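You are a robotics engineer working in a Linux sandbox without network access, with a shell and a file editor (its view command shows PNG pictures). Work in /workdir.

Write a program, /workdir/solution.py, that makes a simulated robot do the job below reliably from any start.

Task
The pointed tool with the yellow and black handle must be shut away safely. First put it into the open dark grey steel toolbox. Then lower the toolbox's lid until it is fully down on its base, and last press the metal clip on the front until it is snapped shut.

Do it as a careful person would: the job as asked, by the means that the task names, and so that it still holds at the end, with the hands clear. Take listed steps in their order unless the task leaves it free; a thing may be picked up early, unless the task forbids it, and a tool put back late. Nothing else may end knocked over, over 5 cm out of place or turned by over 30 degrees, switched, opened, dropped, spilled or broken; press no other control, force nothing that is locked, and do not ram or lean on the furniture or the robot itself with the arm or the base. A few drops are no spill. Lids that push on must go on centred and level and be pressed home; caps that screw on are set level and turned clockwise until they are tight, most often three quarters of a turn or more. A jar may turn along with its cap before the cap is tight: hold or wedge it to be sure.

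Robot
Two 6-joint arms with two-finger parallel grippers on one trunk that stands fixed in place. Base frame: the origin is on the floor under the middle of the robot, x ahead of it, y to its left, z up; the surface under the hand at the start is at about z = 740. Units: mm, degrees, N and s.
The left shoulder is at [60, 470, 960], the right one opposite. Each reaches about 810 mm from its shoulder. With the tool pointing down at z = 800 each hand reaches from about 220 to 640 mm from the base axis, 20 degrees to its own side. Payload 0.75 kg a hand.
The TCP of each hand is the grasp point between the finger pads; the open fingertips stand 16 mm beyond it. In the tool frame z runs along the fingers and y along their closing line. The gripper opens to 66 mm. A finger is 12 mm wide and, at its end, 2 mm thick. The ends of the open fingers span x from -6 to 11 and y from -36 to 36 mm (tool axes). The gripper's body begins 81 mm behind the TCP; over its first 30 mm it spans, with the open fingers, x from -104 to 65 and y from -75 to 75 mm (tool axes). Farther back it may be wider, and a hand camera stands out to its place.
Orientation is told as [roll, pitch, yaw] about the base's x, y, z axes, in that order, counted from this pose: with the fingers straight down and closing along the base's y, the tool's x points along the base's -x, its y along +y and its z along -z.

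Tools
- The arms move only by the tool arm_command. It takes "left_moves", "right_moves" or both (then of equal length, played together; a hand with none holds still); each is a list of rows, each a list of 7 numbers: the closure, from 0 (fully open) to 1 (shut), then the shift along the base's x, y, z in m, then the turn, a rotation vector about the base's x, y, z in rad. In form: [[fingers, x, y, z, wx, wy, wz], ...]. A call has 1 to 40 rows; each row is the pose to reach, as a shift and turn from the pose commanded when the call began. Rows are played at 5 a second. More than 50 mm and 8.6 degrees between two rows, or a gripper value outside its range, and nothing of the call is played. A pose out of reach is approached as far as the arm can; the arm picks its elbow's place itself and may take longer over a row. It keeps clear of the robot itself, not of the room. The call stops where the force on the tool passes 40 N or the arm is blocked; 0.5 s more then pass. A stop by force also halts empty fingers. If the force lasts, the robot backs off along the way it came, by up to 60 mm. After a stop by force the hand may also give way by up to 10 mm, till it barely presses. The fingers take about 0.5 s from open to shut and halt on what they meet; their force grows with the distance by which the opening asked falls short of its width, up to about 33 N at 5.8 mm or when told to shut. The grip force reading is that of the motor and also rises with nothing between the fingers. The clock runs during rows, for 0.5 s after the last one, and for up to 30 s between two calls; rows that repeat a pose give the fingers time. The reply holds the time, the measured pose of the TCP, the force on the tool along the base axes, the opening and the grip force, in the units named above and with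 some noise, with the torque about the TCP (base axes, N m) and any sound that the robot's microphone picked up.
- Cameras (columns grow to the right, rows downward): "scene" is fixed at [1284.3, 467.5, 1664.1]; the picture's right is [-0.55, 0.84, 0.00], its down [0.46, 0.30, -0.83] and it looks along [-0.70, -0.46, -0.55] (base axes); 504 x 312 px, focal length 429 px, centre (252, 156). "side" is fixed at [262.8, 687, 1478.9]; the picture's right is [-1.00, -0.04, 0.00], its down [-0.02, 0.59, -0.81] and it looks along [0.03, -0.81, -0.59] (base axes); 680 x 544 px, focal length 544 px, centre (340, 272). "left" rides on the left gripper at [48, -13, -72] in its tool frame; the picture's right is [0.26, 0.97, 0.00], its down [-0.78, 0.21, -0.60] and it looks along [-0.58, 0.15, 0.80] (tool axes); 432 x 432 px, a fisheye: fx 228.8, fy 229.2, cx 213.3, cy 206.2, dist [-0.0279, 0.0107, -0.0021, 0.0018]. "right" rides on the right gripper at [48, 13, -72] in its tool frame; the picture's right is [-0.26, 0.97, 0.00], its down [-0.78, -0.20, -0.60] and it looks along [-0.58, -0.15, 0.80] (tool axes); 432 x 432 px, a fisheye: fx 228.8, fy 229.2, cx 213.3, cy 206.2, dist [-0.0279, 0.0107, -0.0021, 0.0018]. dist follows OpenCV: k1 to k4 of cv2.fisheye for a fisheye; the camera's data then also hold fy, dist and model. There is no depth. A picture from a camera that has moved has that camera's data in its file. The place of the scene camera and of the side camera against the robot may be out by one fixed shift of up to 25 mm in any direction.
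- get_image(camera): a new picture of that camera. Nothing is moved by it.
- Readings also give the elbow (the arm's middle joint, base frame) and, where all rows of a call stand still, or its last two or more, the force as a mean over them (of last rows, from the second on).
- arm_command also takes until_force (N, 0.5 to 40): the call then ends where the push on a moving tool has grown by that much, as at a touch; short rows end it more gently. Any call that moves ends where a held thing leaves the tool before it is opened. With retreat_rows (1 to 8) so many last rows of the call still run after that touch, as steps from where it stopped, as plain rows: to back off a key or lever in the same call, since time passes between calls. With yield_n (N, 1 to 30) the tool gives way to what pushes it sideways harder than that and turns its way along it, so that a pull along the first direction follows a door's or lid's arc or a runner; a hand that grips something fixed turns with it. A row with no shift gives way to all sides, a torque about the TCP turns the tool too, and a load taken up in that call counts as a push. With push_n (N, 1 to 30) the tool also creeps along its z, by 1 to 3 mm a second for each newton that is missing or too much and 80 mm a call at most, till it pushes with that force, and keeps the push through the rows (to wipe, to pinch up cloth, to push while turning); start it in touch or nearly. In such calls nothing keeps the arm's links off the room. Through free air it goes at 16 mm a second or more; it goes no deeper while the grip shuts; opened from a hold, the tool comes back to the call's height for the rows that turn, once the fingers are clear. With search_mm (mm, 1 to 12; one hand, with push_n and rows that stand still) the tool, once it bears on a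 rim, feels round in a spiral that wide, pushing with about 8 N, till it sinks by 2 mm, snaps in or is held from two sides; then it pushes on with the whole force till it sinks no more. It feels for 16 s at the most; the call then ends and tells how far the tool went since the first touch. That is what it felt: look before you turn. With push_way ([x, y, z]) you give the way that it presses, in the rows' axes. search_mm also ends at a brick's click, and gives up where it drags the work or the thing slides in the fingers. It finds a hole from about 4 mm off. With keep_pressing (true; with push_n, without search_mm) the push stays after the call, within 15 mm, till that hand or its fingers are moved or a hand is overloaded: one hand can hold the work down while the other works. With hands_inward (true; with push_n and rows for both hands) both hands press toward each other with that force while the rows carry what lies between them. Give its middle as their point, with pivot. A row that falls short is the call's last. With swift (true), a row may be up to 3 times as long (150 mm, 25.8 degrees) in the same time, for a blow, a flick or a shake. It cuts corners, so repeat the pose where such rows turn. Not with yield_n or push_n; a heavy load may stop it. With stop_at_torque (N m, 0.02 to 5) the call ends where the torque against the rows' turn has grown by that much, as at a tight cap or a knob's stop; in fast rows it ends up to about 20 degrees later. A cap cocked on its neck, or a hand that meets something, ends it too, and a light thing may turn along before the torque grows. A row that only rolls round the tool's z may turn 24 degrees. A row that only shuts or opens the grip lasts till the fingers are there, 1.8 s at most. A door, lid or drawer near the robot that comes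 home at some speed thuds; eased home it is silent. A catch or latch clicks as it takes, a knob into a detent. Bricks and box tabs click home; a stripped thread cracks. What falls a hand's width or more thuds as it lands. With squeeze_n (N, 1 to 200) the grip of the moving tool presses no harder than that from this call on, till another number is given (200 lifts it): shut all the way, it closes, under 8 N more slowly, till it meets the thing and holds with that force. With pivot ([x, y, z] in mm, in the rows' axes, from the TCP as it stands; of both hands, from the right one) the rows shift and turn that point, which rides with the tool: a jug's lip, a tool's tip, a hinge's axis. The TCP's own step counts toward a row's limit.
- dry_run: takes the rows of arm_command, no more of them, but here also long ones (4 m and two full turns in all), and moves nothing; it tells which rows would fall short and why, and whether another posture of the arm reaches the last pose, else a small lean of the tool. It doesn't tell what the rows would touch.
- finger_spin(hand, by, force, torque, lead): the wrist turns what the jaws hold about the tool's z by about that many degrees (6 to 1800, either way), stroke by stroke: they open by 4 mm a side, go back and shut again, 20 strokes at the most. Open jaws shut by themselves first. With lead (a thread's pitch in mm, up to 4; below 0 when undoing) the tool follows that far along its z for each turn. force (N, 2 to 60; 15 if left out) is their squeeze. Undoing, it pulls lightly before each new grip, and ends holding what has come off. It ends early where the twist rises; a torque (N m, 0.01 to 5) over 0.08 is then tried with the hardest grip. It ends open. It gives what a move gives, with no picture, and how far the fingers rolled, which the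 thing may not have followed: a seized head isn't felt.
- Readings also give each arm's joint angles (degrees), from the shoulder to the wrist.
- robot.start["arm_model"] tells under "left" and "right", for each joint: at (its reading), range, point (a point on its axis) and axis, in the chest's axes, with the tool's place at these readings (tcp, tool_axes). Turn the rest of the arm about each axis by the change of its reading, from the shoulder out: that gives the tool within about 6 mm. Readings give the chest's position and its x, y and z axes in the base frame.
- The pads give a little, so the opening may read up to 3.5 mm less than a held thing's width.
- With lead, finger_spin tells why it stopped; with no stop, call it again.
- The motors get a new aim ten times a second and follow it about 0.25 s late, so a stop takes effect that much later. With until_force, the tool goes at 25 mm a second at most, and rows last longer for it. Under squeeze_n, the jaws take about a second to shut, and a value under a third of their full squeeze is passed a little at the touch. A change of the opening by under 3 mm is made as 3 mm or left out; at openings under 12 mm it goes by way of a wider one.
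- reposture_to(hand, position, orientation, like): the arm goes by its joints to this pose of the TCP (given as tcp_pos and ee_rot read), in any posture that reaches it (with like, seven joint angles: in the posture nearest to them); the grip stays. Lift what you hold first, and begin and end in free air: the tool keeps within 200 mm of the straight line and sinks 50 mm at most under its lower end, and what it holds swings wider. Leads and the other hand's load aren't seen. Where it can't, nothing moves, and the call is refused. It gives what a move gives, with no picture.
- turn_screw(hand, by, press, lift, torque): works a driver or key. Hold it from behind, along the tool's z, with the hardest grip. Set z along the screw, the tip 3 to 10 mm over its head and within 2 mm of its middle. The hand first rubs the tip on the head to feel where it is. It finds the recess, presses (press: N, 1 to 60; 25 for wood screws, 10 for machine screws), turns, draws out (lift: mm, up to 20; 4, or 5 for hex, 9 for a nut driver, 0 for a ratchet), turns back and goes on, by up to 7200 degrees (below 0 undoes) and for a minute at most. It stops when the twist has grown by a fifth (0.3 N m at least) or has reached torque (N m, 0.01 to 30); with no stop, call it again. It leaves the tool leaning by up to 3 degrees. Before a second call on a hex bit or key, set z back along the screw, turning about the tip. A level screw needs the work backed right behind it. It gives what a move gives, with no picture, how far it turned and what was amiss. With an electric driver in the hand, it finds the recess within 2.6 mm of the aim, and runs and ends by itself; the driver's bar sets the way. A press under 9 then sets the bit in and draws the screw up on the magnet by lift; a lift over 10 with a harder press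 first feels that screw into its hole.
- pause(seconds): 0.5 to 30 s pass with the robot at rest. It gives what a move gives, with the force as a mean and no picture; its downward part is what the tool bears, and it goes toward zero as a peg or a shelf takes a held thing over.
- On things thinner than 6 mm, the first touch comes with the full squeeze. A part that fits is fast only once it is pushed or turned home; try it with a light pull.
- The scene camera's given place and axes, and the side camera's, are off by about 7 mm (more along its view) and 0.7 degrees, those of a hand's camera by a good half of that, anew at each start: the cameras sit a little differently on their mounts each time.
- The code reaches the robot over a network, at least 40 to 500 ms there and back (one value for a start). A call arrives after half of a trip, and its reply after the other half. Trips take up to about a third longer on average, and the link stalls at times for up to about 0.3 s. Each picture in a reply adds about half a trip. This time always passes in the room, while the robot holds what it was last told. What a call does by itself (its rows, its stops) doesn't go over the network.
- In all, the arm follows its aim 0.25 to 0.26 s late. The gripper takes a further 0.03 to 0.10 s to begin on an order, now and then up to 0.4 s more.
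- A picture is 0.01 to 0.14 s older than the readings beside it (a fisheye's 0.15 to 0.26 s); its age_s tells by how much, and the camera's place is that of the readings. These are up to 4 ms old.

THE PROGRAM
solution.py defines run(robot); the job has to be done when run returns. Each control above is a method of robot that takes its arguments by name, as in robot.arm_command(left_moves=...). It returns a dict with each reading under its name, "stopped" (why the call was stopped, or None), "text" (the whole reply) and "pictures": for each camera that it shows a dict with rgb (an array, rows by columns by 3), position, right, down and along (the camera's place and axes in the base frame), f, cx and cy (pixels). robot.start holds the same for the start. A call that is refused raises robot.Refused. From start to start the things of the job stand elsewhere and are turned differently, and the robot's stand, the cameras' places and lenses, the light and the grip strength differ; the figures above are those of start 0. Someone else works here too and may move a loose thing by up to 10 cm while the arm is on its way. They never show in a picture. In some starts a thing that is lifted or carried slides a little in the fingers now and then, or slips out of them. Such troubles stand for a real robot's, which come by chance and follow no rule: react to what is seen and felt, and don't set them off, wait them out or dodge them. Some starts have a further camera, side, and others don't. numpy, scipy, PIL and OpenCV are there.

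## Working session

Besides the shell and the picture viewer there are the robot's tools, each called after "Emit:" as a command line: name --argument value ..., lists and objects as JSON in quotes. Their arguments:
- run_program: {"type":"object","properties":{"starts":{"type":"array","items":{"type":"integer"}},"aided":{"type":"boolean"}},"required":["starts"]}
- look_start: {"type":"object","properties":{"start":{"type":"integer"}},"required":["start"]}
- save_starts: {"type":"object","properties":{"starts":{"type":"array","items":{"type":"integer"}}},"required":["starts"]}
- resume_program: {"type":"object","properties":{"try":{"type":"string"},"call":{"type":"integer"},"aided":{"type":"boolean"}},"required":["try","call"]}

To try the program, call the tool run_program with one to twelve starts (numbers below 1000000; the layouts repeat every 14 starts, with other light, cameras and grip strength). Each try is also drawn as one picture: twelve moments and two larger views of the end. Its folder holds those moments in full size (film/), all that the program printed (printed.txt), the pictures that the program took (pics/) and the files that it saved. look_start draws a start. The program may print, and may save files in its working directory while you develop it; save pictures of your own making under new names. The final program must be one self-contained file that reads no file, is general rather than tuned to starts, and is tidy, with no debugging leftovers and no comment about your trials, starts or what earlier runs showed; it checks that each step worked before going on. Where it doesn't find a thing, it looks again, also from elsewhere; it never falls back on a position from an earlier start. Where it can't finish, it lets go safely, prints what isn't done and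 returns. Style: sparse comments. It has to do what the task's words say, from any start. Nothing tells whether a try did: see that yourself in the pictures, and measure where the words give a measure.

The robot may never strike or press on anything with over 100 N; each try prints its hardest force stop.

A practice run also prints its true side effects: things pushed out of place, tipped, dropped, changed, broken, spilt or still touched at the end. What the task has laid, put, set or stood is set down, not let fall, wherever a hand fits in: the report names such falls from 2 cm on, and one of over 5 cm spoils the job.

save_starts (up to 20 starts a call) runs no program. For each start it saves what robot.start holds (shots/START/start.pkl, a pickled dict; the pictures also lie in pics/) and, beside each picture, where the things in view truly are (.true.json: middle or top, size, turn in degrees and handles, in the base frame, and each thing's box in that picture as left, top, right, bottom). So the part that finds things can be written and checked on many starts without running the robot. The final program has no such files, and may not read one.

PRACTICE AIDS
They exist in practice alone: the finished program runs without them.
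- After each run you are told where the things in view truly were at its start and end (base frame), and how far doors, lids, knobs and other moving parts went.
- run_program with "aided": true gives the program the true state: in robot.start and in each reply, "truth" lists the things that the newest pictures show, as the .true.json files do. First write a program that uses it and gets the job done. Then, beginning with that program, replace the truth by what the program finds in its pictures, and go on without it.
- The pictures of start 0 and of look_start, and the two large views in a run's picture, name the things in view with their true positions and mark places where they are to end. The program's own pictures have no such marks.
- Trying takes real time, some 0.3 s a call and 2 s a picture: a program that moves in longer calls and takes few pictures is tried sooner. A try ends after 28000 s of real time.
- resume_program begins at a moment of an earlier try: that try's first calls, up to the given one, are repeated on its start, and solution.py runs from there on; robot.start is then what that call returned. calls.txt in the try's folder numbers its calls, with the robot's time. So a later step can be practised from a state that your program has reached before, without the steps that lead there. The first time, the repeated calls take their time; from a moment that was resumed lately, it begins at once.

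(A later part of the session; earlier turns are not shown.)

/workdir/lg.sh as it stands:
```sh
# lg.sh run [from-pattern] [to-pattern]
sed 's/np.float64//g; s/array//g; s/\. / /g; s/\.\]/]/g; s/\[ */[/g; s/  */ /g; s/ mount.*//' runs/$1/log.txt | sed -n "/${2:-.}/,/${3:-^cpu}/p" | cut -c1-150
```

```bash
cd /workdir && cat src/d_job.py
```

```text
# ---------------------------------------------------------------- the job

MEETING = np.array([390.0, 90.0, 985.0])
LID_GRIP = -195.0
LATCH_UP = 12.0


def clear_of_rim(pose):
    return backed(raised(pose, 80), 85)


def dipped(dip):
    """Fingers toward the box's back and so many degrees down, closing along its length."""
    return frame([np.cos(rad(dip)), 0, -np.sin(rad(dip))], -UP)


def lid_pose(angle, lean, out=194, up=24):
    """Open fingers around the lid's front edge, in the box frame."""
    lean = rad(np.interp(angle, [20, 45, LID_OPEN], [0, 5, lean]))
    dip = rad(angle + np.interp(angle, [0, 45], [10, 0]))
    z = np.array([np.cos(lean) * np.cos(dip), np.sin(lean), -np.cos(lean) * np.sin(dip)])
    return on_lid(out, LID_GRIP, up, angle), frame(z, -LEFT)


def rim_pose(depth, height):
    """The lower fingertip so far behind the box's front and so high over its rim, in the box frame."""
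    R = lid_pose(0, 0)[1]
    tip = np.array([depth - HALF_X, LID_GRIP, RIM + height])
    return tip - 16 * R[:, 2] + 33 * R[:, 1] * np.sign(R[2, 1]), R


def pinch_pose(angle, steep, lean):
    """Fingers at both edges of the clip, in the box frame."""
    dip = np.interp(angle, [LATCH_UP, LATCH_OPEN], [54, steep])
    return on_latch(76, 0, 8, angle), rot(AHEAD * rad(lean)) @ dipped(dip)


def press_pose(front, dip, swing):
    """The fingertips so far in front of the shut clip's upper end, in the box frame."""
    R = rot(UP * rad(swing)) @ dipped(dip)
    return on_latch(78, 0, 15 + front, 0) - 16 * R[:, 2], R


class Job:
    def __init__(self, robot):
        self.robot = robot
        self.arms = self.left, self.right = Arm(robot, "left"), Arm(robot, "right")
        self.left.other, self.right.other = self.right, self.left
        self.fixed = [name for name in robot.start["pictures"] if name not in ("left", "right")]
        self.watched = None  # a fixed camera's name and the box as it shows there
        self.room = None
        self.picked_at = None
        self.shove = 4

    def fixed_view(self, name):
        return View(self.robot.get_image(camera=name)["pictures"][name])

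    @staticmethod
    def park(arm):
        arm.travel((np.array([310.0, 400.0 * arm.side, 1060.0]), DOWN), within=40, grip=0.0)

    # ---- the box

    def find_box(self):
        views = {name: self.fixed_view(name) for name in self.fixed}
        for shift in (100, 100, None):
            score, box, name = max(((*search_box(view), name) for name, view in views.items()), key=lambda f: f[0])
            if score > 0.25:
                break
            if shift is None:
                raise Failed("the open toolbox is nowhere to be seen")
            for arm in self.arms:
                arm.move((arm.p + shift * arm.side * LEFT, arm.R))
            views = {**{name: self.fixed_view(name) for name in self.fixed}, **{a.name: a.look() for a in self.arms}}
        self.watched = (name, box) if name in self.fixed else None
        for arm in self.arms:
            arm.box = Toolbox([*box.origin[:2], TABLE], box.yaw)
        for arm in self.arms:
            arm.sight_box(20)

    def follow_box(self):
        """Tells whether the box has been moved, and if so moves both arms' boxes along."""
        if self.watched is None:
            return False
        name, was = self.watched
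        was.lid, was.latch = self.right.box.lid, self.right.box.latch
        view = self.fixed_view(name)
        stayed = fit_box(view, was, was.origin + UP * RIM, np.r_[5, 5, 5, rad([0.8] * 3)], 0)[1]
        score, now = search_box(view, was.lid, was.latch)
        if score < max(stayed + 0.06, 0.25):
            return False
        self.watched = name, now
        for arm in self.arms:
            arm.box = arm.box.moved((now.origin - was.origin) * [1, 1, 0], now.yaw - was.yaw)
        return True

    def face_box(self, arm, pose_of, lids=None, grip=None):
        """Goes to a pose near the box and measures the box from there, from farther back if need be."""
        for back in (0, 50, 110):
            arm.travel(backed(pose_of(), back), grip=grip)
            if self.follow_box():
                arm.travel(backed(pose_of(), back))
            view, fits = arm.sight_box(12 + back / 5, lids)
            if fits:
                return view
        raise Failed("the toolbox does not show where it should")

    def look_inside(self, y=-120, lids=None):
        arm = self.right
        return self.face_box(arm, lambda: arm.pointing_at(arm.box.world([10, y, 0]), 290, -arm.box.R[:, 1]), lids, 0.0)

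    def note_latch(self, angle):
        for arm in self.arms:
            arm.box.latch = angle

    # ---- the tool

    def viewpoints(self):
        for name in self.fixed:
            yield self.fixed_view(name)
        for arm, x, y in ((self.left, 400, 230), (self.left, 330, 60), (self.right, 280, -180), (self.left, 480, 420),
                          (self.right, 340, -400)):
            try:
                arm.travel(arm.pointing_at(np.array([x, y, TABLE]), 300), within=40, grip=0.0)
            except Failed:
                continue
            yield arm.look()

    @staticmethod
    def plan_grasp(arm, middle, axis):
        axis = unit(axis * [1, 1, 0])
        solids = [PLATFORM, *arm.box.obstacles()]
        points = skin(52)
        body = points[points[:, 2] < -40]
        options = []
        for side, roll, pitch in itertools.product((1, -1), (0, -8, 8, -16, 16, -25, 25), range(-40, 41, 10)):
            R = rot(axis * rad(roll)) @ astride(side * axis, -UP) @ rot(LEFT * rad(pitch))
            p = middle + 19 * side * axis - 7 * R[:, 2]
            room = min(clearance(points @ R.T + p, solids), (body @ R[2]).min() + 19)
            turn = norm(rotvec(R @ arm.R.T))
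            if room > 0:
                cost = (roll / 7) ** 2 + (pitch / 14) ** 2 + over(30, room, 6) + 0.6 * turn
                pose = p, arm.tilt.T @ R
                options.append((cost, [pose, backed(pose, 130)], pose))
        return arm.easiest(options)

    def hover(self, middle, axis):
        """Brings the better hand over the tool. Gives that arm and the tool as its camera shows it, or None."""
        for _ in range(3):
            plans = [(*self.plan_grasp(arm, middle, axis), arm) for arm in self.arms]
            _, pose, arm = min(plans, key=lambda plan: plan[0] + 2 * (plan[2] is self.left))
            if pose is None:
                return None
            if norm(arm.other.p - middle) < 330:
                self.park(arm.other)
            arm.travel(backed(pose, 130), grip=0.0)
            seen = find_tool(arm.sight_box()[0], lying(TABLE + 12, 14))
            if seen is None:
                return None
            change = norm(seen[0] - middle) + 100 * norm(np.cross(seen[1], axis))
            middle, axis = seen[:2]
            if change < 45:
                return arm, middle, axis
        return None

    def pick(self, arm, middle, axis):
        """Closes in on the tool, looking at each height, and lifts it."""
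        for stand_off in (50, 14, 0, 0):
            pose = self.plan_grasp(arm, middle, axis)[1]
            if pose is None:
                raise Failed("the hand finds no room at the tool")
            if stand_off:
                arm.go(backed(pose, stand_off), within=3, grip=0.2, step=15)
            else:
                arm.move(pose, step=5)
            view = arm.look()
            view.turn(arm.tilt)
            seen = find_tool(view, lying(middle[2], 10))
            if seen is None and stand_off == 50:
                raise Failed("the tool has gone from under the hand")
            if seen is not None:
                if norm(seen[0] - middle) + 100 * norm(np.cross(seen[1], axis)) > 35:
                    raise Failed("the tool has moved under the hand")
                middle, axis = seen[0], seen[1] * np.sign(seen[1] @ axis)
            if not stand_off and (np.abs((middle - arm.p) @ view.hand[1] - [-19, 0, 7]) < [9, 8, 4]).all():
                break
        arm.grasp(middle, arm.tilt.T @ axis)
        self.picked_at = middle, unit(axis * [1, 1, 0])
        arm.move(backed(arm.pose, 40), raised(backed(arm.pose, 40), 60), step=20)
        arm.check_hold()

    def fetch(self):
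        for view in self.viewpoints():
            seen = find_tool(view, lying(TABLE + 12, 14))
            found = None if seen is None else self.hover(*seen[:2])
            if found is not None:
                return self.pick(*found)
        raise Failed("the tool is nowhere to be seen within reach")

    def hand_over(self):
        giver, taker = self.left, self.right
        middle, axis = giver.tool
        free_end = axis * np.sign(middle @ axis)
        giver.travel((MEETING, astride(AHEAD, -LEFT) @ astride(free_end, UP).T))
        giver.check_hold()
        middle, axis = giver.p + giver.R @ giver.tool[0], giver.R @ giver.tool[1]
        taken = (giver.p - middle) @ axis
        offset = np.clip(taken - np.copysign(40, taken), -33, 33)
        for stand_off in (120, 50, 0, 0, 0):
            R = astride(axis * np.sign(axis[0]), -giver.R[:, 2])
            pose = backed((middle + offset * axis, R), stand_off + 5)
            if stand_off == 120:
                taker.travel(pose, grip=0.0)
            else:
                taker.go(pose, within=3, step=20 if stand_off else 10)
            seen = find_tool(taker.look(), near(middle, axis, 10 + stand_off / 6, 8))
            if seen is not None:
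                middle, axis = seen[0], seen[1] * np.sign(seen[1] @ axis)
            elif stand_off == 50:
                raise Failed("the right hand does not see the tool in the left")
            if not stand_off and norm((middle + offset * axis - taker.p) @ taker.R - [0, 0, 5]) < 6:
                break
        taker.grasp(middle, axis)
        giver.release(0.0)
        giver.move(backed(giver.pose, 110), step=20)
        taker.check_hold()

    def plan_place(self):
        """Where and how the right hand can lay the tool on the box's floor, in the box frame."""
        arm = self.right
        middle, axis = arm.tool
        lengths = np.linspace(-45, TIP, 16)
        tool, radii = middle + lengths[:, None] * axis, np.where(lengths < 50, HANDLE_RADIUS, 3)
        hand = skin(38)
        now = arm.box.R.T @ arm.tilt @ arm.R
        shifts = block(np.arange(-60, 81, 5), np.arange(-180, 181, 10), (0,))
        limits = np.array(self.room.shape) - 1

        def floor(points):
            cells = np.clip(((points[..., :2] + [HALF_X, HALF_Y]) / CELL).astype(int), 0, limits)
            return self.room[cells[..., 0], cells[..., 1]]

        def walls(points):
            return ([HALF_X - WALL, HALF_Y - WALL] - np.abs(points[..., :2])).min(-1)

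        options = []
        for side, yaw, roll in itertools.product((1, -1), (0, -15, 15), range(-24, 25, 8)):
            R = arm.laying(rot(UP * rad(yaw)) @ LEFT * side, roll)
            places = shifts + UP * (WALL + 13 - (R @ middle)[2])
            parts = hand @ R.T
            height = parts[:, 2] + places[0, 2]
            laid, low, inside = (places[:, None] + v for v in (tool @ R.T, parts[height < 55], parts[height < RIM + 15]))
            to_lid = HALF_X - places[:, 0] - (parts[:, 0] - 0.25 * np.maximum(height - RIM, 0)).max()
            room = np.minimum.reduce([walls(inside).min(1), (walls(laid) - radii).min(1), to_lid])
            cost = (over(22, room, 5) + over(12, (floor(laid) - radii).min(1), 5) + over(12, floor(low).min(1), 5)
                    + (roll / 18) ** 2 + (yaw / 25) ** 2 + 2.5 * (1 - now[:, 0] @ R[:, 0]))
            reach = norm(arm.box.world(places - 200 * R[:, 2]) - arm.shoulder, axis=1)
            for i in np.argsort(cost + over(reach, 500, 25))[:6]:
                pose = arm.aim(places[i], R)
                if room[i] > 0:
                    options.append((cost[i], [pose, clear_of_rim(pose)], (places[i], R)))
        return arm.choose(options, "a free place in the toolbox")

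    def put_down(self):
        arm = self.right
        place = self.plan_place()
        self.face_box(arm, lambda: clear_of_rim(arm.aim(*place)))
        arm.check_hold()
        place = self.plan_place()
        if norm(rotvec(arm.aim(*place)[1] @ arm.R.T)) > 0.5:
            self.face_box(arm, lambda: clear_of_rim(arm.aim(*place)))
        arm.go(clear_of_rim(arm.aim(*place)))
        arm.go(raised(arm.aim(*place), 75), step=15)
        arm.sight_box(6)
        arm.go(raised(arm.aim(*place), 25), step=12)
        arm.lay(arm.aim(*place))
        arm.move(raised(arm.aim(*place), 90), clear_of_rim(arm.aim(*place)), step=20)

    def tool_is_in(self, view):
        box = self.right.box
        seen = find_tool(view, lying(box.origin[2] + 22, 18))
        if seen is None:
            return False
        ends = box.local([seen[0] - 40 * seen[1], seen[0] + 40 * seen[1]])
        return (np.abs(ends) < [HALF_X, HALF_Y, RIM - 40]).all()

    def stow_tool(self):
        if self.left.tool is None and self.right.tool is None:
            view = self.look_inside()
            if self.tool_is_in(view) or self.picked_at is not None and self.tool_is_in(self.look_inside(20)):
                return
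            self.room = floor_room(view, self.right.box)
            self.fetch()
        if self.left.tool is not None:
            self.hand_over()
        self.put_down()
        if not any(self.tool_is_in(self.look_inside(y)) for y in (-120, -60, -170)):
            raise Failed("the tool does not show in the toolbox")

    # ---- the lid

    def lid_is_down(self):
        self.look_inside(lids=[0, LID_OPEN])
        return self.right.box.lid == 0

    def lower_lid(self):
        arm = self.right
        self.park(self.left)
        if arm.box.lid < LID_OPEN and self.lid_is_down():
            return

        def ready(lean):
            return backed(arm.aim(*lid_pose(LID_OPEN, lean, 204, 20)), 65)

        lean = arm.choose([((a / 35) ** 2, [ready(a)], a) for a in range(25, 81, 5)], "the lid")
        self.face_box(arm, lambda: (ready(lean)[0] + arm.box.R @ [-70, -25, 15], ready(lean)[1]), grip=0.0)
        arm.go(ready(lean), within=3, step=20)
        arm.sight_box(6)
        arm.go(ready(lean), within=3, step=10)
        arm.go(arm.aim(*lid_pose(LID_OPEN, lean)), within=6, step=10)
        # The lid tips over onto the lower finger, which takes it down to the rim and slides out.
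        for start, end in ((LID_OPEN, 60), (60, 30), (30, 12)):
            poses = [arm.aim(*lid_pose(a, lean)) for a in np.linspace(start, end, int((start - end) / 2.5) + 2)[1:]]
            if not arm.move(*poses):
                arm.settle(poses[-1], within=10)
        arm.sight_box(lids=[5, 8, 11, 14])
        arm.move(arm.aim(*rim_pose(28, 16)), step=4)
        arm.settle(arm.aim(*rim_pose(28, 16)), within=4, tries=2)
        arm.move(*(arm.aim(*rim_pose(*at)) for at in ((28, -2), (0, -6), (-10, -6), (-30, -3))), step=3)
        arm.move(backed(raised(arm.pose, 35), 20))
        if not self.lid_is_down():
            raise Failed("the lid is still up")

    # ---- the clip

    @staticmethod
    def plan_pinch(arm):
        solids = [PLATFORM, *arm.box.obstacles()[:3]]
        hand = skin(56)
        options = []
        for stance in itertools.product((60, 68, 76), np.array([0, -10, -20]) * arm.side):
            poses = [arm.aim(*pinch_pose(angle, *stance)) for angle in (LATCH_OPEN, LATCH_UP)]
            room = clearance(hand @ poses[0][1].T + poses[0][0], solids)
            cost = ((stance[0] - 66) / 10) ** 2 + (stance[1] / 10) ** 2 + over(28, room, 6)
            options.append((cost, [*poses, backed(poses[0], 70)], stance))
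        return arm.easiest(options)

    def swing_clip(self):
        """Takes the clip by its edges and turns it up to the lid."""
        cost, stance, arm = min(((*self.plan_pinch(arm), arm) for arm in self.arms), key=lambda plan: plan[0])
        if stance is None:
            raise Failed("the clip is out of reach")

        def pinch(angle):
            return arm.aim(*pinch_pose(angle, *stance))

        if norm(arm.other.p - pinch(LATCH_OPEN)[0]) < 300:
            self.park(arm.other)
        view = self.face_box(arm, lambda: backed(pinch(arm.box.latch), 70), grip=0.0)
        angle = latch_angle(view, arm.box)
        self.note_latch(angle)
        if angle < 2 * LATCH_UP:
            return
        arm.go(backed(pinch(angle), 35), within=3, step=15)
        arm.go(pinch(angle), step=10)
        arm.fingers(1.0, squeeze=10)
        if not 26 < arm.gap < 42:
            raise Failed("the fingers missed the clip")
        arm.move(*map(pinch, np.linspace(angle, LATCH_UP, int((angle - LATCH_UP) / 3) + 2)[1:]))
        arm.fingers(0.0)
        self.note_latch(LATCH_UP)
        arm.move(backed(arm.pose, 70), step=20)

    def hold_lid(self):
        """Presses the lid down in line with the clip, which also keeps the box from sliding."""
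        arm = self.right

        def spot():
            return arm.pointing_at(arm.box.world(on_lid(85, -118, 55, 0)), 16)

        self.face_box(arm, lambda: raised(spot(), 85), grip=0.0)
        arm.go(raised(spot(), 12), within=5, grip=1.0, step=15)
        arm.move(spot(), step=4)
        for _ in range(10):
            if arm.force[2] > 21 or not arm.move(raised(arm.pose, -4), step=3):
                break
        if arm.force[2] < 12 or abs(arm.p[2] - spot()[0][2]) > 18:
            raise Failed("the lid is not felt fully down")

    def press_clip(self):
        arm = self.left
        solids = [PLATFORM, *arm.other.solids()]
        options = []
        for stance in itertools.product((45, 52, 60), (15, 0, -15, -30, -45)):
            poses = [arm.aim(*press_pose(front, *stance)) for front in (0, 45)]
            room = min(clearance(skin(10) @ R.T + p, solids) for p, R in poses)
            options.append((((stance[0] - 45) / 10) ** 2 + (stance[1] / 22) ** 2 + over(30, room, 6), poses, stance))
        stance = arm.choose(options, "the clip")

        def press(front):
            return arm.aim(*press_pose(front, *stance))

        self.note_latch(latch_angle(self.face_box(arm, lambda: backed(press(45), 35), grip=0.0), arm.box))
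        if arm.box.latch > 2 * LATCH_UP:
            raise Failed("the clip has not been turned up")
        arm.go(press(42), within=3, grip=0.85, step=12)
        arm.heard = ""
        arm.move(press(4), step=6)
        forward = arm.box.R[:, 0]
        while "click" not in arm.heard and (arm.p - press(0)[0]) @ forward < 16:
            stroke = self.shove if norm(arm.force) > 30 else 3
            if not arm.move((arm.p + stroke * forward, arm.R), step=stroke + 1) or norm(arm.force) > 45:
                break
        self.shove = min(self.shove + 3, 10)
        arm.move(press(45), backed(press(45), 35), step=15)
        self.note_latch(0)
        arm.fingers(0.0)
        view, fits = arm.sight_box()
        if "click" not in arm.heard or fits and latch_angle(view, arm.box) > LATCH_UP:
            raise Failed("the clip has not snapped shut")

    def snap_clip(self):
        if self.right.box.latch > 2 * LATCH_UP:
            self.swing_clip()
        self.hold_lid()
        self.press_clip()

    # ---- the whole

    def attempt(self, step, tries):
        """Does a step, and after a mishap takes it up again from where things stand."""
        for left in reversed(range(tries)):
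            try:
                return step()
            except (Failed, self.robot.Refused):
                self.withdraw()
                if not left:
                    raise

    def withdraw(self):
        for arm in self.arms:
            with contextlib.suppress(Failed, self.robot.Refused):
                arm.withdraw()

    def set_tool_aside(self, arm):
        options = []
        places = [self.picked_at, (arm.box.world([-175, -170, 12]), arm.box.R[:, 1])]
        for (place, way), side in itertools.product(places, (1, -1)):
            R = arm.laying(side * way)
            pose = place - R @ arm.tool[0], R
            options.append((0, [pose, raised(pose, 120)], pose))
        pose = arm.choose(options, "the table")
        arm.travel(raised(pose, 120))
        arm.go(raised(pose, 25), step=15)
        arm.lay(pose)
        arm.withdraw()

    def stand_back(self):
        for arm in self.arms:
            with contextlib.suppress(Failed, self.robot.Refused):
                if arm.tool is not None:
                    self.set_tool_aside(arm)
                if arm.box is not None:
                    self.park(arm)


def run(robot):
    job = Job(robot)
    steps = [("find the toolbox", job.find_box, 1), ("put the tool into the toolbox", job.stow_tool, 8),
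             ("lower the lid", job.lower_lid, 3), ("press the clip shut", job.snap_clip, 4)]
    try:
        while steps:
            job.attempt(*steps[0][1:])
            steps.pop(0)
        job.withdraw()
    except (Failed, robot.Refused) as trouble:
        print(f"Not done: {', '.join(step[0] for step in steps)} ({trouble})")
    job.stand_back()
```

```bash
cd /workdir && ls runs && sh lg.sh 010_start10
```

```text
002_start0
003_start1
004_start0
005_start13
006_start10
006_start4
007_start0
008_start0
009_start0
010_start0
010_start10
010_start4
 SEARCH 0.41 [533.8 -53.4 737.1] -34.3
 SEARCH 0.5 [538.4 -32.2 747.4] -35.0
 BOX 3 left [534 -41 742] yaw -35.0 tilt [3.7 -5 7.9] [(105, 0.48)]
 BOX 4 right [535 -41 740] yaw -35.0 tilt [-1.8 -3.3 -0.7] [(105, 0.51)]
 5 r t17 p[431 -176 1030] err[-3 -2 5] gap66 F[-0 2 5] oF[-3 1 -0] st514 q[38 16 75 1 79 -17]
 STAY 0.48
 SEARCH 0.49 [537.6 -31.6 748.2] -35.2
== follow_box False
 BOX 7 right [536 -41 743] yaw -35.0 tilt [-2.9 -2.9 0.1] [(105, 0.56)]
 TOOL None
== tool_is_in False
 TOOL [498 254 749] [-94 34 -1] 0.6 0
 9 l t29 p[478 298 886] err[-2 1 4] gap66 F[3 0 6] oF[-2 -6 0] st450 q[16 22 95 18 60 -20]
 BOX 10 left [531 -44 749] yaw -35.0 tilt [4.3 1.1 2.2] [(105, 0.46)]
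 TOOL [500 261 757] [-93 36 -3] 0.4 [-26.2 0.1 132.8]
 11 l t32 p[476 284 815] err[-1 2 3] gap53 F[2 2 5] oF[-2 -5 0] st415 q[19 26 105 20 39 -19]
 12 l t34 p[474 282 811] err[-1 -1 -1] gap53 F[-3 -0 2] oF[-1 -4 1] st414 q[19 27 105 20 38 -18]
 TOOL [502 267 755] [-94 35 -2] 1.0 [-21.6 3.6 60.7]
 14 l t36 p[478 279 773] err[-4 -2 -2] gap53 F[-10 -3 5] oF[-2 -4 0] st419 q[19 32 104 22 34 -19]
 15 l t37 p[482 277 775] err[1 -2 0] gap53 F[-9 -3 5] oF[-2 -3 0] st421 q[19 32 103 22 34 -20]
 TOOL [503 267 755] [-94 35 -2] 0.2 [-19.7 1.7 24.9]
 17 l t40 p[484 277 766] err[-2 1 4] gap53 F[-15 -4 16] oF[-0 -5 0] st423 q[19 34 103 23 33 -20]
 TOOL [503 267 755] [-94 35 -2] 0.9 [-19.4 -0.9 14.8]
 STOP 19 stopped in row 3 (left hand): the force on the tool passed its limit at 40 N (the readings are from after the stop); the commanded
 19 l t41 p[484 277 766] err[-2 1 4] gap53 F[-4 -2 4] oF[4 11 7] st423 q[19 34 102 22 34 -19]
 TOOL [503 267 755] [-94 35 -2] 1.4 [-19.3 -1.1 14.8]
 21 l t44 p[485 276 766] err[0 0 0] gap22 F[7 3 2] oF[3 7 4] st423 q[19 34 103 23 33 -19]
 22 l t46 p[474 288 851] err[-5 -3 -14] gap21 F[-0 -1 -11] oF[2 6 3] st425 q[18 23 102 17 46 -14]
 TOOL [494 277 840] [-92 38 -4] 0.7 [-20.3 -0.2 15.5]
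 HELD left [-20.3 -0 15.5] [99 0 -14]
== pick None
 24 l t51 p[396 91 1000] err[5 4 15] gap21 F[-12 2 2] oF[1 4 2] st352 q[32 18 120 124 62 -56]
 25 l t52 p[390 88 986] err[1 -2 1] gap21 F[-9 -2 4] oF[1 4 0] st353 q[32 21 120 123 66 -58]
 TOOL [412 78 986] [-100 -3 -2] 4.1 [-19.9 0.6 14.8]
 HELD left [-19.9 0 14.8] [99 0 -13]
 28 r t64 p[432 -49 989] err[0 -2 3] gap66 F[-5 -15 3] oF[-5 -1 4] st443 q[30 32 97 108 69 138]
 TOOL [409 57 989] [-99 7 8] 5.0 [-18.2 0.2 105.8]
 30 r t66 p[425 -1 984] err[2 -1 -5] gap66 F[-2 -13 1] oF[-5 -1 3] st444 q[38 32 97 118 58 138]
 31 r t68 p[423 4 988] err[-2 3 -1] gap66 F[1 -4 0] oF[-3 -0 2] st445 q[38 32 97 119 58 137]
 32 r t69 p[423 4 988] err[-2 3 -1] gap66 F[1 8 1] oF[-4 -1 2] st444 q[38 32 97 119 57 137]
 33 r t70 p[424 -1 987] err[1 -0 -2] gap66 F[1 7 -4] oF[-3 -0 3] st444 q[38 32 97 118 58 138]
 TOOL [407 54 985] [-99 10 10] 3.9 [-18.9 3.1 53.1]
 35 r t73 p[424 42 988] err[2 -5 5] gap66 F[-2 -17 3] oF[-4 -0 3] st466 q[42 36 90 122 52 138]
 36 r t74 p[426 47 984] err[1 1 1] gap66 F[-2 -17 3] oF[-4 -1 3] st472 q[43 37 89 122 51 140]
 TOOL None
 38 r t77 p[427 48 980] err[0 0 0] gap22 F[-1 -11 2] oF[-3 0 2] st472 q[43 37 89 122 51 140]
 39 l t79 p[392 88 986] err[0 0 0] gap66 F[-3 -1 1] oF[0 -9 2] st354 q[32 21 120 123 66 -59]
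 40 l t81 p[376 193 976] err[3 -2 -9] gap66 F[12 2 -10] oF[-1 -8 2] st298 q[15 16 132 111 78 -60]
 TOOL [406 53 984] [-99 13 10] 4.4 [-20.4 -0.3 2 ]
 HELD right [-20.4 -0 2 ] [-100 0 3]
== hand_over None
 PLACE [40 -140 18.2] z [40.1 -7.5 -91.3] x [-24.6 -96.9 -2.8]
 43 r t95 p[464 -156 926] err[-3 -1 5] gap22 F[1 6 4] oF[5 2 -6] st535 q[46 34 67 -21 80 9]
 STAY 0.53
 SEARCH 0.53 [539 -32.9 746.4] -35.0
== follow_box False
 BOX 45 right [533 -42 738] yaw -35.0 tilt [-2 -3.4 0.7] [(105, 0.54)]
 TOOL [479 -143 922] [76 64 -4] 1.3 [-19.9 0.6 2.1]
 HELD right [-19.9 0 2.1] [-100 0 4]
 PLACE [40 -140 18.1] z [40.4 -6.4 -91.3] x [-24.2 -97 -3.9]
 47 r t106 p[465 -156 916] err[-1 1 0] gap21 F[0 8 4] oF[3 0 -5] st530 q[46 34 69 -21 78 10]
 48 r t109 p[486 -183 832] err[3 -2 1] gap21 F[-3 -8 2] oF[3 0 -4] st511 q[42 40 76 -22 65 12]
 49 r t110 p[485 -182 830] err[2 -2 -1] gap21 F[-4 -19 2] oF[3 2 -5] st512 q[42 40 76 -22 66 12]
 BOX 50 right [533 -42 738] yaw -35.0 tilt [0 0 0] [(105, 0.0)]
 51 r t112 p[486 -178 786] err[-1 2 5] gap21 F[1 3 5] oF[3 1 -5] st507 q[44 45 78 -28 60 18]
 52 r t114 p[485 -178 781] err[-1 1 -0] gap21 F[1 5 3] oF[4 1 -4] st504 q[44 45 78 -29 58 19]
 53 r t116 p[491 -181 769] err[5 2 13] gap21 F[-1 -13 17] oF[2 1 -3] st505 q[43 47 78 -30 57 20]
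 54 r t118 p[494 -182 771] err[0 0 0] gap35 F[1 -10 17] oF[3 1 -5] st506 q[43 47 78 -30 57 20]
 55 r t119 p[484 -184 772] err[-7 -8 -34] gap36 F[5 12 -8] oF[3 0 -4] st505 q[43 46 78 -29 59 18]
 56 r t122 p[461 -154 908] err[-1 2 -5] gap36 F[0 -2 -8] oF[1 1 -4] st526 q[48 35 71 -25 78 13]
== put_down None
 57 r t126 p[438 -170 1032] err[0 9 8] gap66 F[6 19 4] oF[2 0 -3] st521 q[38 17 73 1 80 -16]
 58 r t128 p[433 -177 1023] err[0 -0 -1] gap66 F[5 20 5] oF[2 1 -3] st510 q[38 16 77 1 78 -17]
 STAY 0.53
 SEARCH 0.53 [538.9 -32.3 746.8] -35.0
== follow_box False
 BOX 60 right [535 -41 743] yaw -35.0 tilt [-3 -2.9 0.1] [(105, 0.56)]
 TOOL [520 -165 754] [72 69 1] 1.3 [-15.6 -33.4 280.5]
== tool_is_in True
== stow_tool None
 61 l t140 p[313 402 1065] err[2 3 5] gap66 F[10 5 6] oF[3 11 1] st405 q[14 -17 107 1 92 13]
 62 r t145 p[475 -331 1136] err[-3 -2 12] gap66 F[-12 -8 -6] oF[8 5 4] st464 q[-2 -0 91 53 74 -55]
 63 r t146 p[481 -332 1129] err[1 1 5] gap66 F[-0 1 5] oF[7 4 4] st463 q[-2 1 92 53 74 -58]
 STAY 0.54
 SEARCH 0.54 [539 -31.7 746.9] -34.9
== follow_box False
 BOX 65 right [536 -47 747] yaw -35.0 tilt [-4.3 0.8 0.2] [(105, 0.46)]
 66 r t154 p[546 -356 1110] err[-3 0 -2] gap66 F[-15 -6 -6] oF[6 3 2] st500 q[-5 13 80 55 74 -62]
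 67 r t155 p[549 -359 1112] err[1 -1 0] gap66 F[-13 -5 -4] oF[5 4 2] st503 q[-6 14 79 55 75 -63]
 BOX 68 right [537 -48 750] yaw -35.0 tilt [-4.1 2.5 0.8] [(105, 0.42)]
 69 r t158 p[552 -361 1105] err[5 1 -9] gap66 F[14 6 4] oF[5 3 0] st499 q[-6 14 80 56 73 -64]
 70 r t159 p[550 -360 1109] err[3 1 -4] gap66 F[16 9 3] oF[6 1 1] st498 q[-6 13 80 56 73 -64]
 71 r t160 p[548 -360 1115] err[0 -1 1] gap66 F[18 9 5] oF[5 3 1] st498 q[-6 12 81 56 73 -64]
 72 r t163 p[565 -310 1083] err[-5 -4 16] gap66 F[2 0 6] oF[5 2 -0] st491 q[1 15 83 57 63 -66]
 73 r t164 p[571 -310 1061] err[-0 0 -6] gap66 F[-13 -10 -5] oF[4 2 0] st492 q[1 18 83 57 63 -66]
 74 r t166 p[571 -309 1066] err[-0 1 -1] gap66 F[-3 -3 1] oF[4 2 0] st495 q[1 18 82 57 64 -66]
 75 r t171 p[452 -223 1067] err[2 3 2] gap66 F[4 10 6] oF[3 3 0] st455 q[42 2 94 -27 59 -8]
 76 r t174 p[378 -178 1005] err[-4 -2 1] gap66 F[-0 2 2] oF[4 1 0] st441 q[65 15 98 -57 81 29]
 77 r t177 p[359 -164 950] err[1 -2 1] gap66 F[-2 3 2] oF[3 1 0] st439 q[71 28 98 -65 90 44]
 BOX 78 right [531 -51 738] yaw -35.0 tilt [0.7 -1.7 2.7] [(5, 0.44), (8, 0.46), (11, 0.48), (14, 0.5)]
 79 r t182 p[349 -165 921] err[3 -2 -4] gap66 F[5 -12 1] oF[2 1 -0] st448 q[72 37 96 -68 97 45]
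 80 r t183 p[348 -164 922] err[2 -2 -3] gap66 F[8 -15 -2] oF[3 1 -0] st450 q[72 38 95 -68 98 44]
 81 r t189 p[301 -124 913] err[-1 4 7] gap66 F[8 -14 4] oF[3 1 -1] st472 q[80 42 89 -64 103 45]
 82 r t191 p[286 -113 934] err[1 -0 -17] gap66 F[1 -1 -9] oF[1 2 -0] st482 q[82 41 86 -64 107 40]
 83 r t196 p[430 -180 1027] err[-3 4 3] gap66 F[6 20 6] oF[3 1 0] st516 q[38 17 75 1 81 -15]
 STAY 0.3
 SEARCH 0.3 [538.6 -32.5 746.4] -34.9
== follow_box False
 BOX 85 right [538 -44 745] yaw -35.0 tilt [-4.1 -4.2 0.2] [(0, 0.52), (105, 0.34)]
== lower_lid None
 86 r t206 p[312 -399 1073] err[0 2 13] gap66 F[7 10 4] oF[2 1 0] st405 q[17 -19 107 -1 91 16]
 87 l t210 p[320 33 885] err[-5 3 -6] gap66 F[-10 6 3] oF[6 9 3] st441 q[63 22 98 -14 37 35]
 STAY 0.41
 SEARCH 0.41 [536.9 -31.4 750.2] -34.9
== follow_box False
 BOX 89 left [528 -31 743] yaw -35.0 tilt [2.6 -1.6 3.4] [(0, 0.55)]
 LATCH 70.0
 90 l t217 p[331 28 856] err[-1 -1 2] gap66 F[-13 5 2] oF[4 6 2] st450 q[61 27 95 -10 36 30]
 91 l t219 p[341 19 822] err[-0 -0 0] gap66 F[-12 6 4] oF[3 5 2] st459 q[60 33 93 -10 33 29]
 92 l t223 p[341 17 822] err[0 0 0] gap32 F[-12 5 2] oF[3 5 0] st461 q[60 33 92 -9 33 29]
 STOP 93 stopped in row 21 (left hand): the held thing left the tool; the commanded pose is now the measured one
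 93 l t228 p[379 -6 866] err[-5 2 -10] gap28 F[-2 1 0] oF[1 -1 -1] st469 q[60 31 90 -22 27 40]
 94 l t230 p[379 -6 866] err[0 0 0] gap66 F[3 -3 1] oF[0 -0 -2] st469 q[60 31 90 -22 27 39]
 95 l t232 p[353 21 914] err[3 2 -9] gap66 F[14 -6 -6] oF[0 -0 -1] st446 q[61 21 96 -20 32 39]
== swing_clip None
 96 r t236 p[482 -160 1031] err[2 -3 -5] gap66 F[-5 -17 -6] oF[10 -5 -5] st526 q[36 20 71 0 70 0]
 STAY 0.42
 SEARCH 0.42 [537.6 -31.9 749.4] -34.9
== follow_box False
 BOX 98 right [537 -47 750] yaw -35.0 tilt [-4.8 -5.7 0.5] [(0, 0.51)]
 99 r t243 p[483 -156 972] err[-0 3 4] gap0 F[2 3 7] oF[9 -5 -4] st500 q[36 21 80 0 58 -0]
 100 r t245 p[480 -159 955] err[-1 -2 -1] gap0 F[3 12 12] oF[8 -4 -4] st489 q[36 21 84 0 55 -0]
 101 r t247 p[480 -159 955] err[0 -0 4] gap0 F[2 9 14] oF[8 -3 -4] st488 q[36 21 84 0 55 -0]
 102 r t248 p[480 -159 955] err[0 0 4] gap0 F[-0 -1 11] oF[7 -2 -4] st487 q[36 21 84 0 54 -0]
 103 r t250 p[480 -158 955] err[0 1 4] gap0 F[1 3 17] oF[7 -2 -3] st487 q[36 21 84 0 54 -0]
 104 r t251 p[480 -158 954] err[0 -0 4] gap0 F[1 4 20] oF[6 -3 -3] st485 q[36 20 85 0 53 -0]
 105 r t253 p[481 -158 954] err[0 0 4] gap0 F[1 1 23] oF[5 -3 -4] st484 q[36 20 85 0 53 -0]
== hold_lid None
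 106 l t257 p[320 25 930] err[0 -1 13] gap66 F[-7 5 3] oF[1 -1 21] st418 q[71 18 104 -57 36 90]
 107 l t259 p[320 24 920] err[1 -1 3] gap66 F[-2 0 5] oF[0 -2 20] st418 q[71 19 104 -58 36 91]
 STAY 0.46
 SEARCH 0.47 [536.8 -31.4 749.8] -35.0
== follow_box False
 BOX 109 left [529 -27 737] yaw -35.0 tilt [-1.5 -1.5 1.1] [(0, 0.52)]
 LATCH 14.0
 110 l t266 p[342 18 885] err[-3 -2 -1] gap10 F[-13 8 1] oF[-0 -4 19] st438 q[69 26 98 -56 38 87]
 111 l t267 p[346 18 886] err[0 1 0] gap10 F[-11 9 2] oF[-0 -4 20] st441 q[69 27 98 -56 38 87]
 112 l t270 p[376 -3 886] err[-0 1 -0] gap10 F[-15 8 1] oF[-1 -5 19] st472 q[66 32 89 -52 39 80]
 113 l t271 p[377 -5 886] err[-1 -1 0] gap9 F[-23 11 5] oF[-0 -4 18] st474 q[66 32 88 -51 39 80]
 HEARD 114 heard: click
 114 l t272 p[380 -6 884] err[0 0 -1] gap10 F[-18 7 3] oF[-2 -5 18] st477 q[66 33 87 -51 40 79]
 115 l t275 p[325 28 898] err[4 3 -14] gap10 F[12 -8 -6] oF[-1 -6 17] st429 q[71 23 101 -54 41 87]
 116 l t277 p[324 28 898] err[0 0 0] gap66 F[12 -9 -5] oF[-2 -6 18] st429 q[71 23 101 -54 41 87]
 BOX 117 left [524 -23 733] yaw -35.0 tilt [-0.2 -1 1.5] [(0, 0.56)]
 LATCH 0.0
== snap_clip None
 118 l t280 p[281 38 954] err[5 -3 5] gap66 F[12 -9 -4] oF[-1 -6 17] st422 q[76 14 103 -50 48 84]
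 119 r t282 p[490 -168 956] err[0 0 0] gap41 F[5 -7 16] oF[12 -8 -4] st483 q[35 20 85 -1 52 -0]
 120 r t284 p[458 -175 981] err[-13 1 -40] gap43 F[0 2 -8] oF[10 -8 -4] st483 q[37 16 86 -0 61 0]
 121 l t288 p[307 402 1068] err[-4 -0 8] gap66 F[2 -1 -8] oF[2 5 -6] st401 q[15 -19 108 0 91 16]
 122 r t292 p[311 -397 1074] err[-1 3 14] gap66 F[7 10 7] oF[4 -0 -5] st406 q[17 -19 107 -1 91 16]
cpu 68.67834600699999
```

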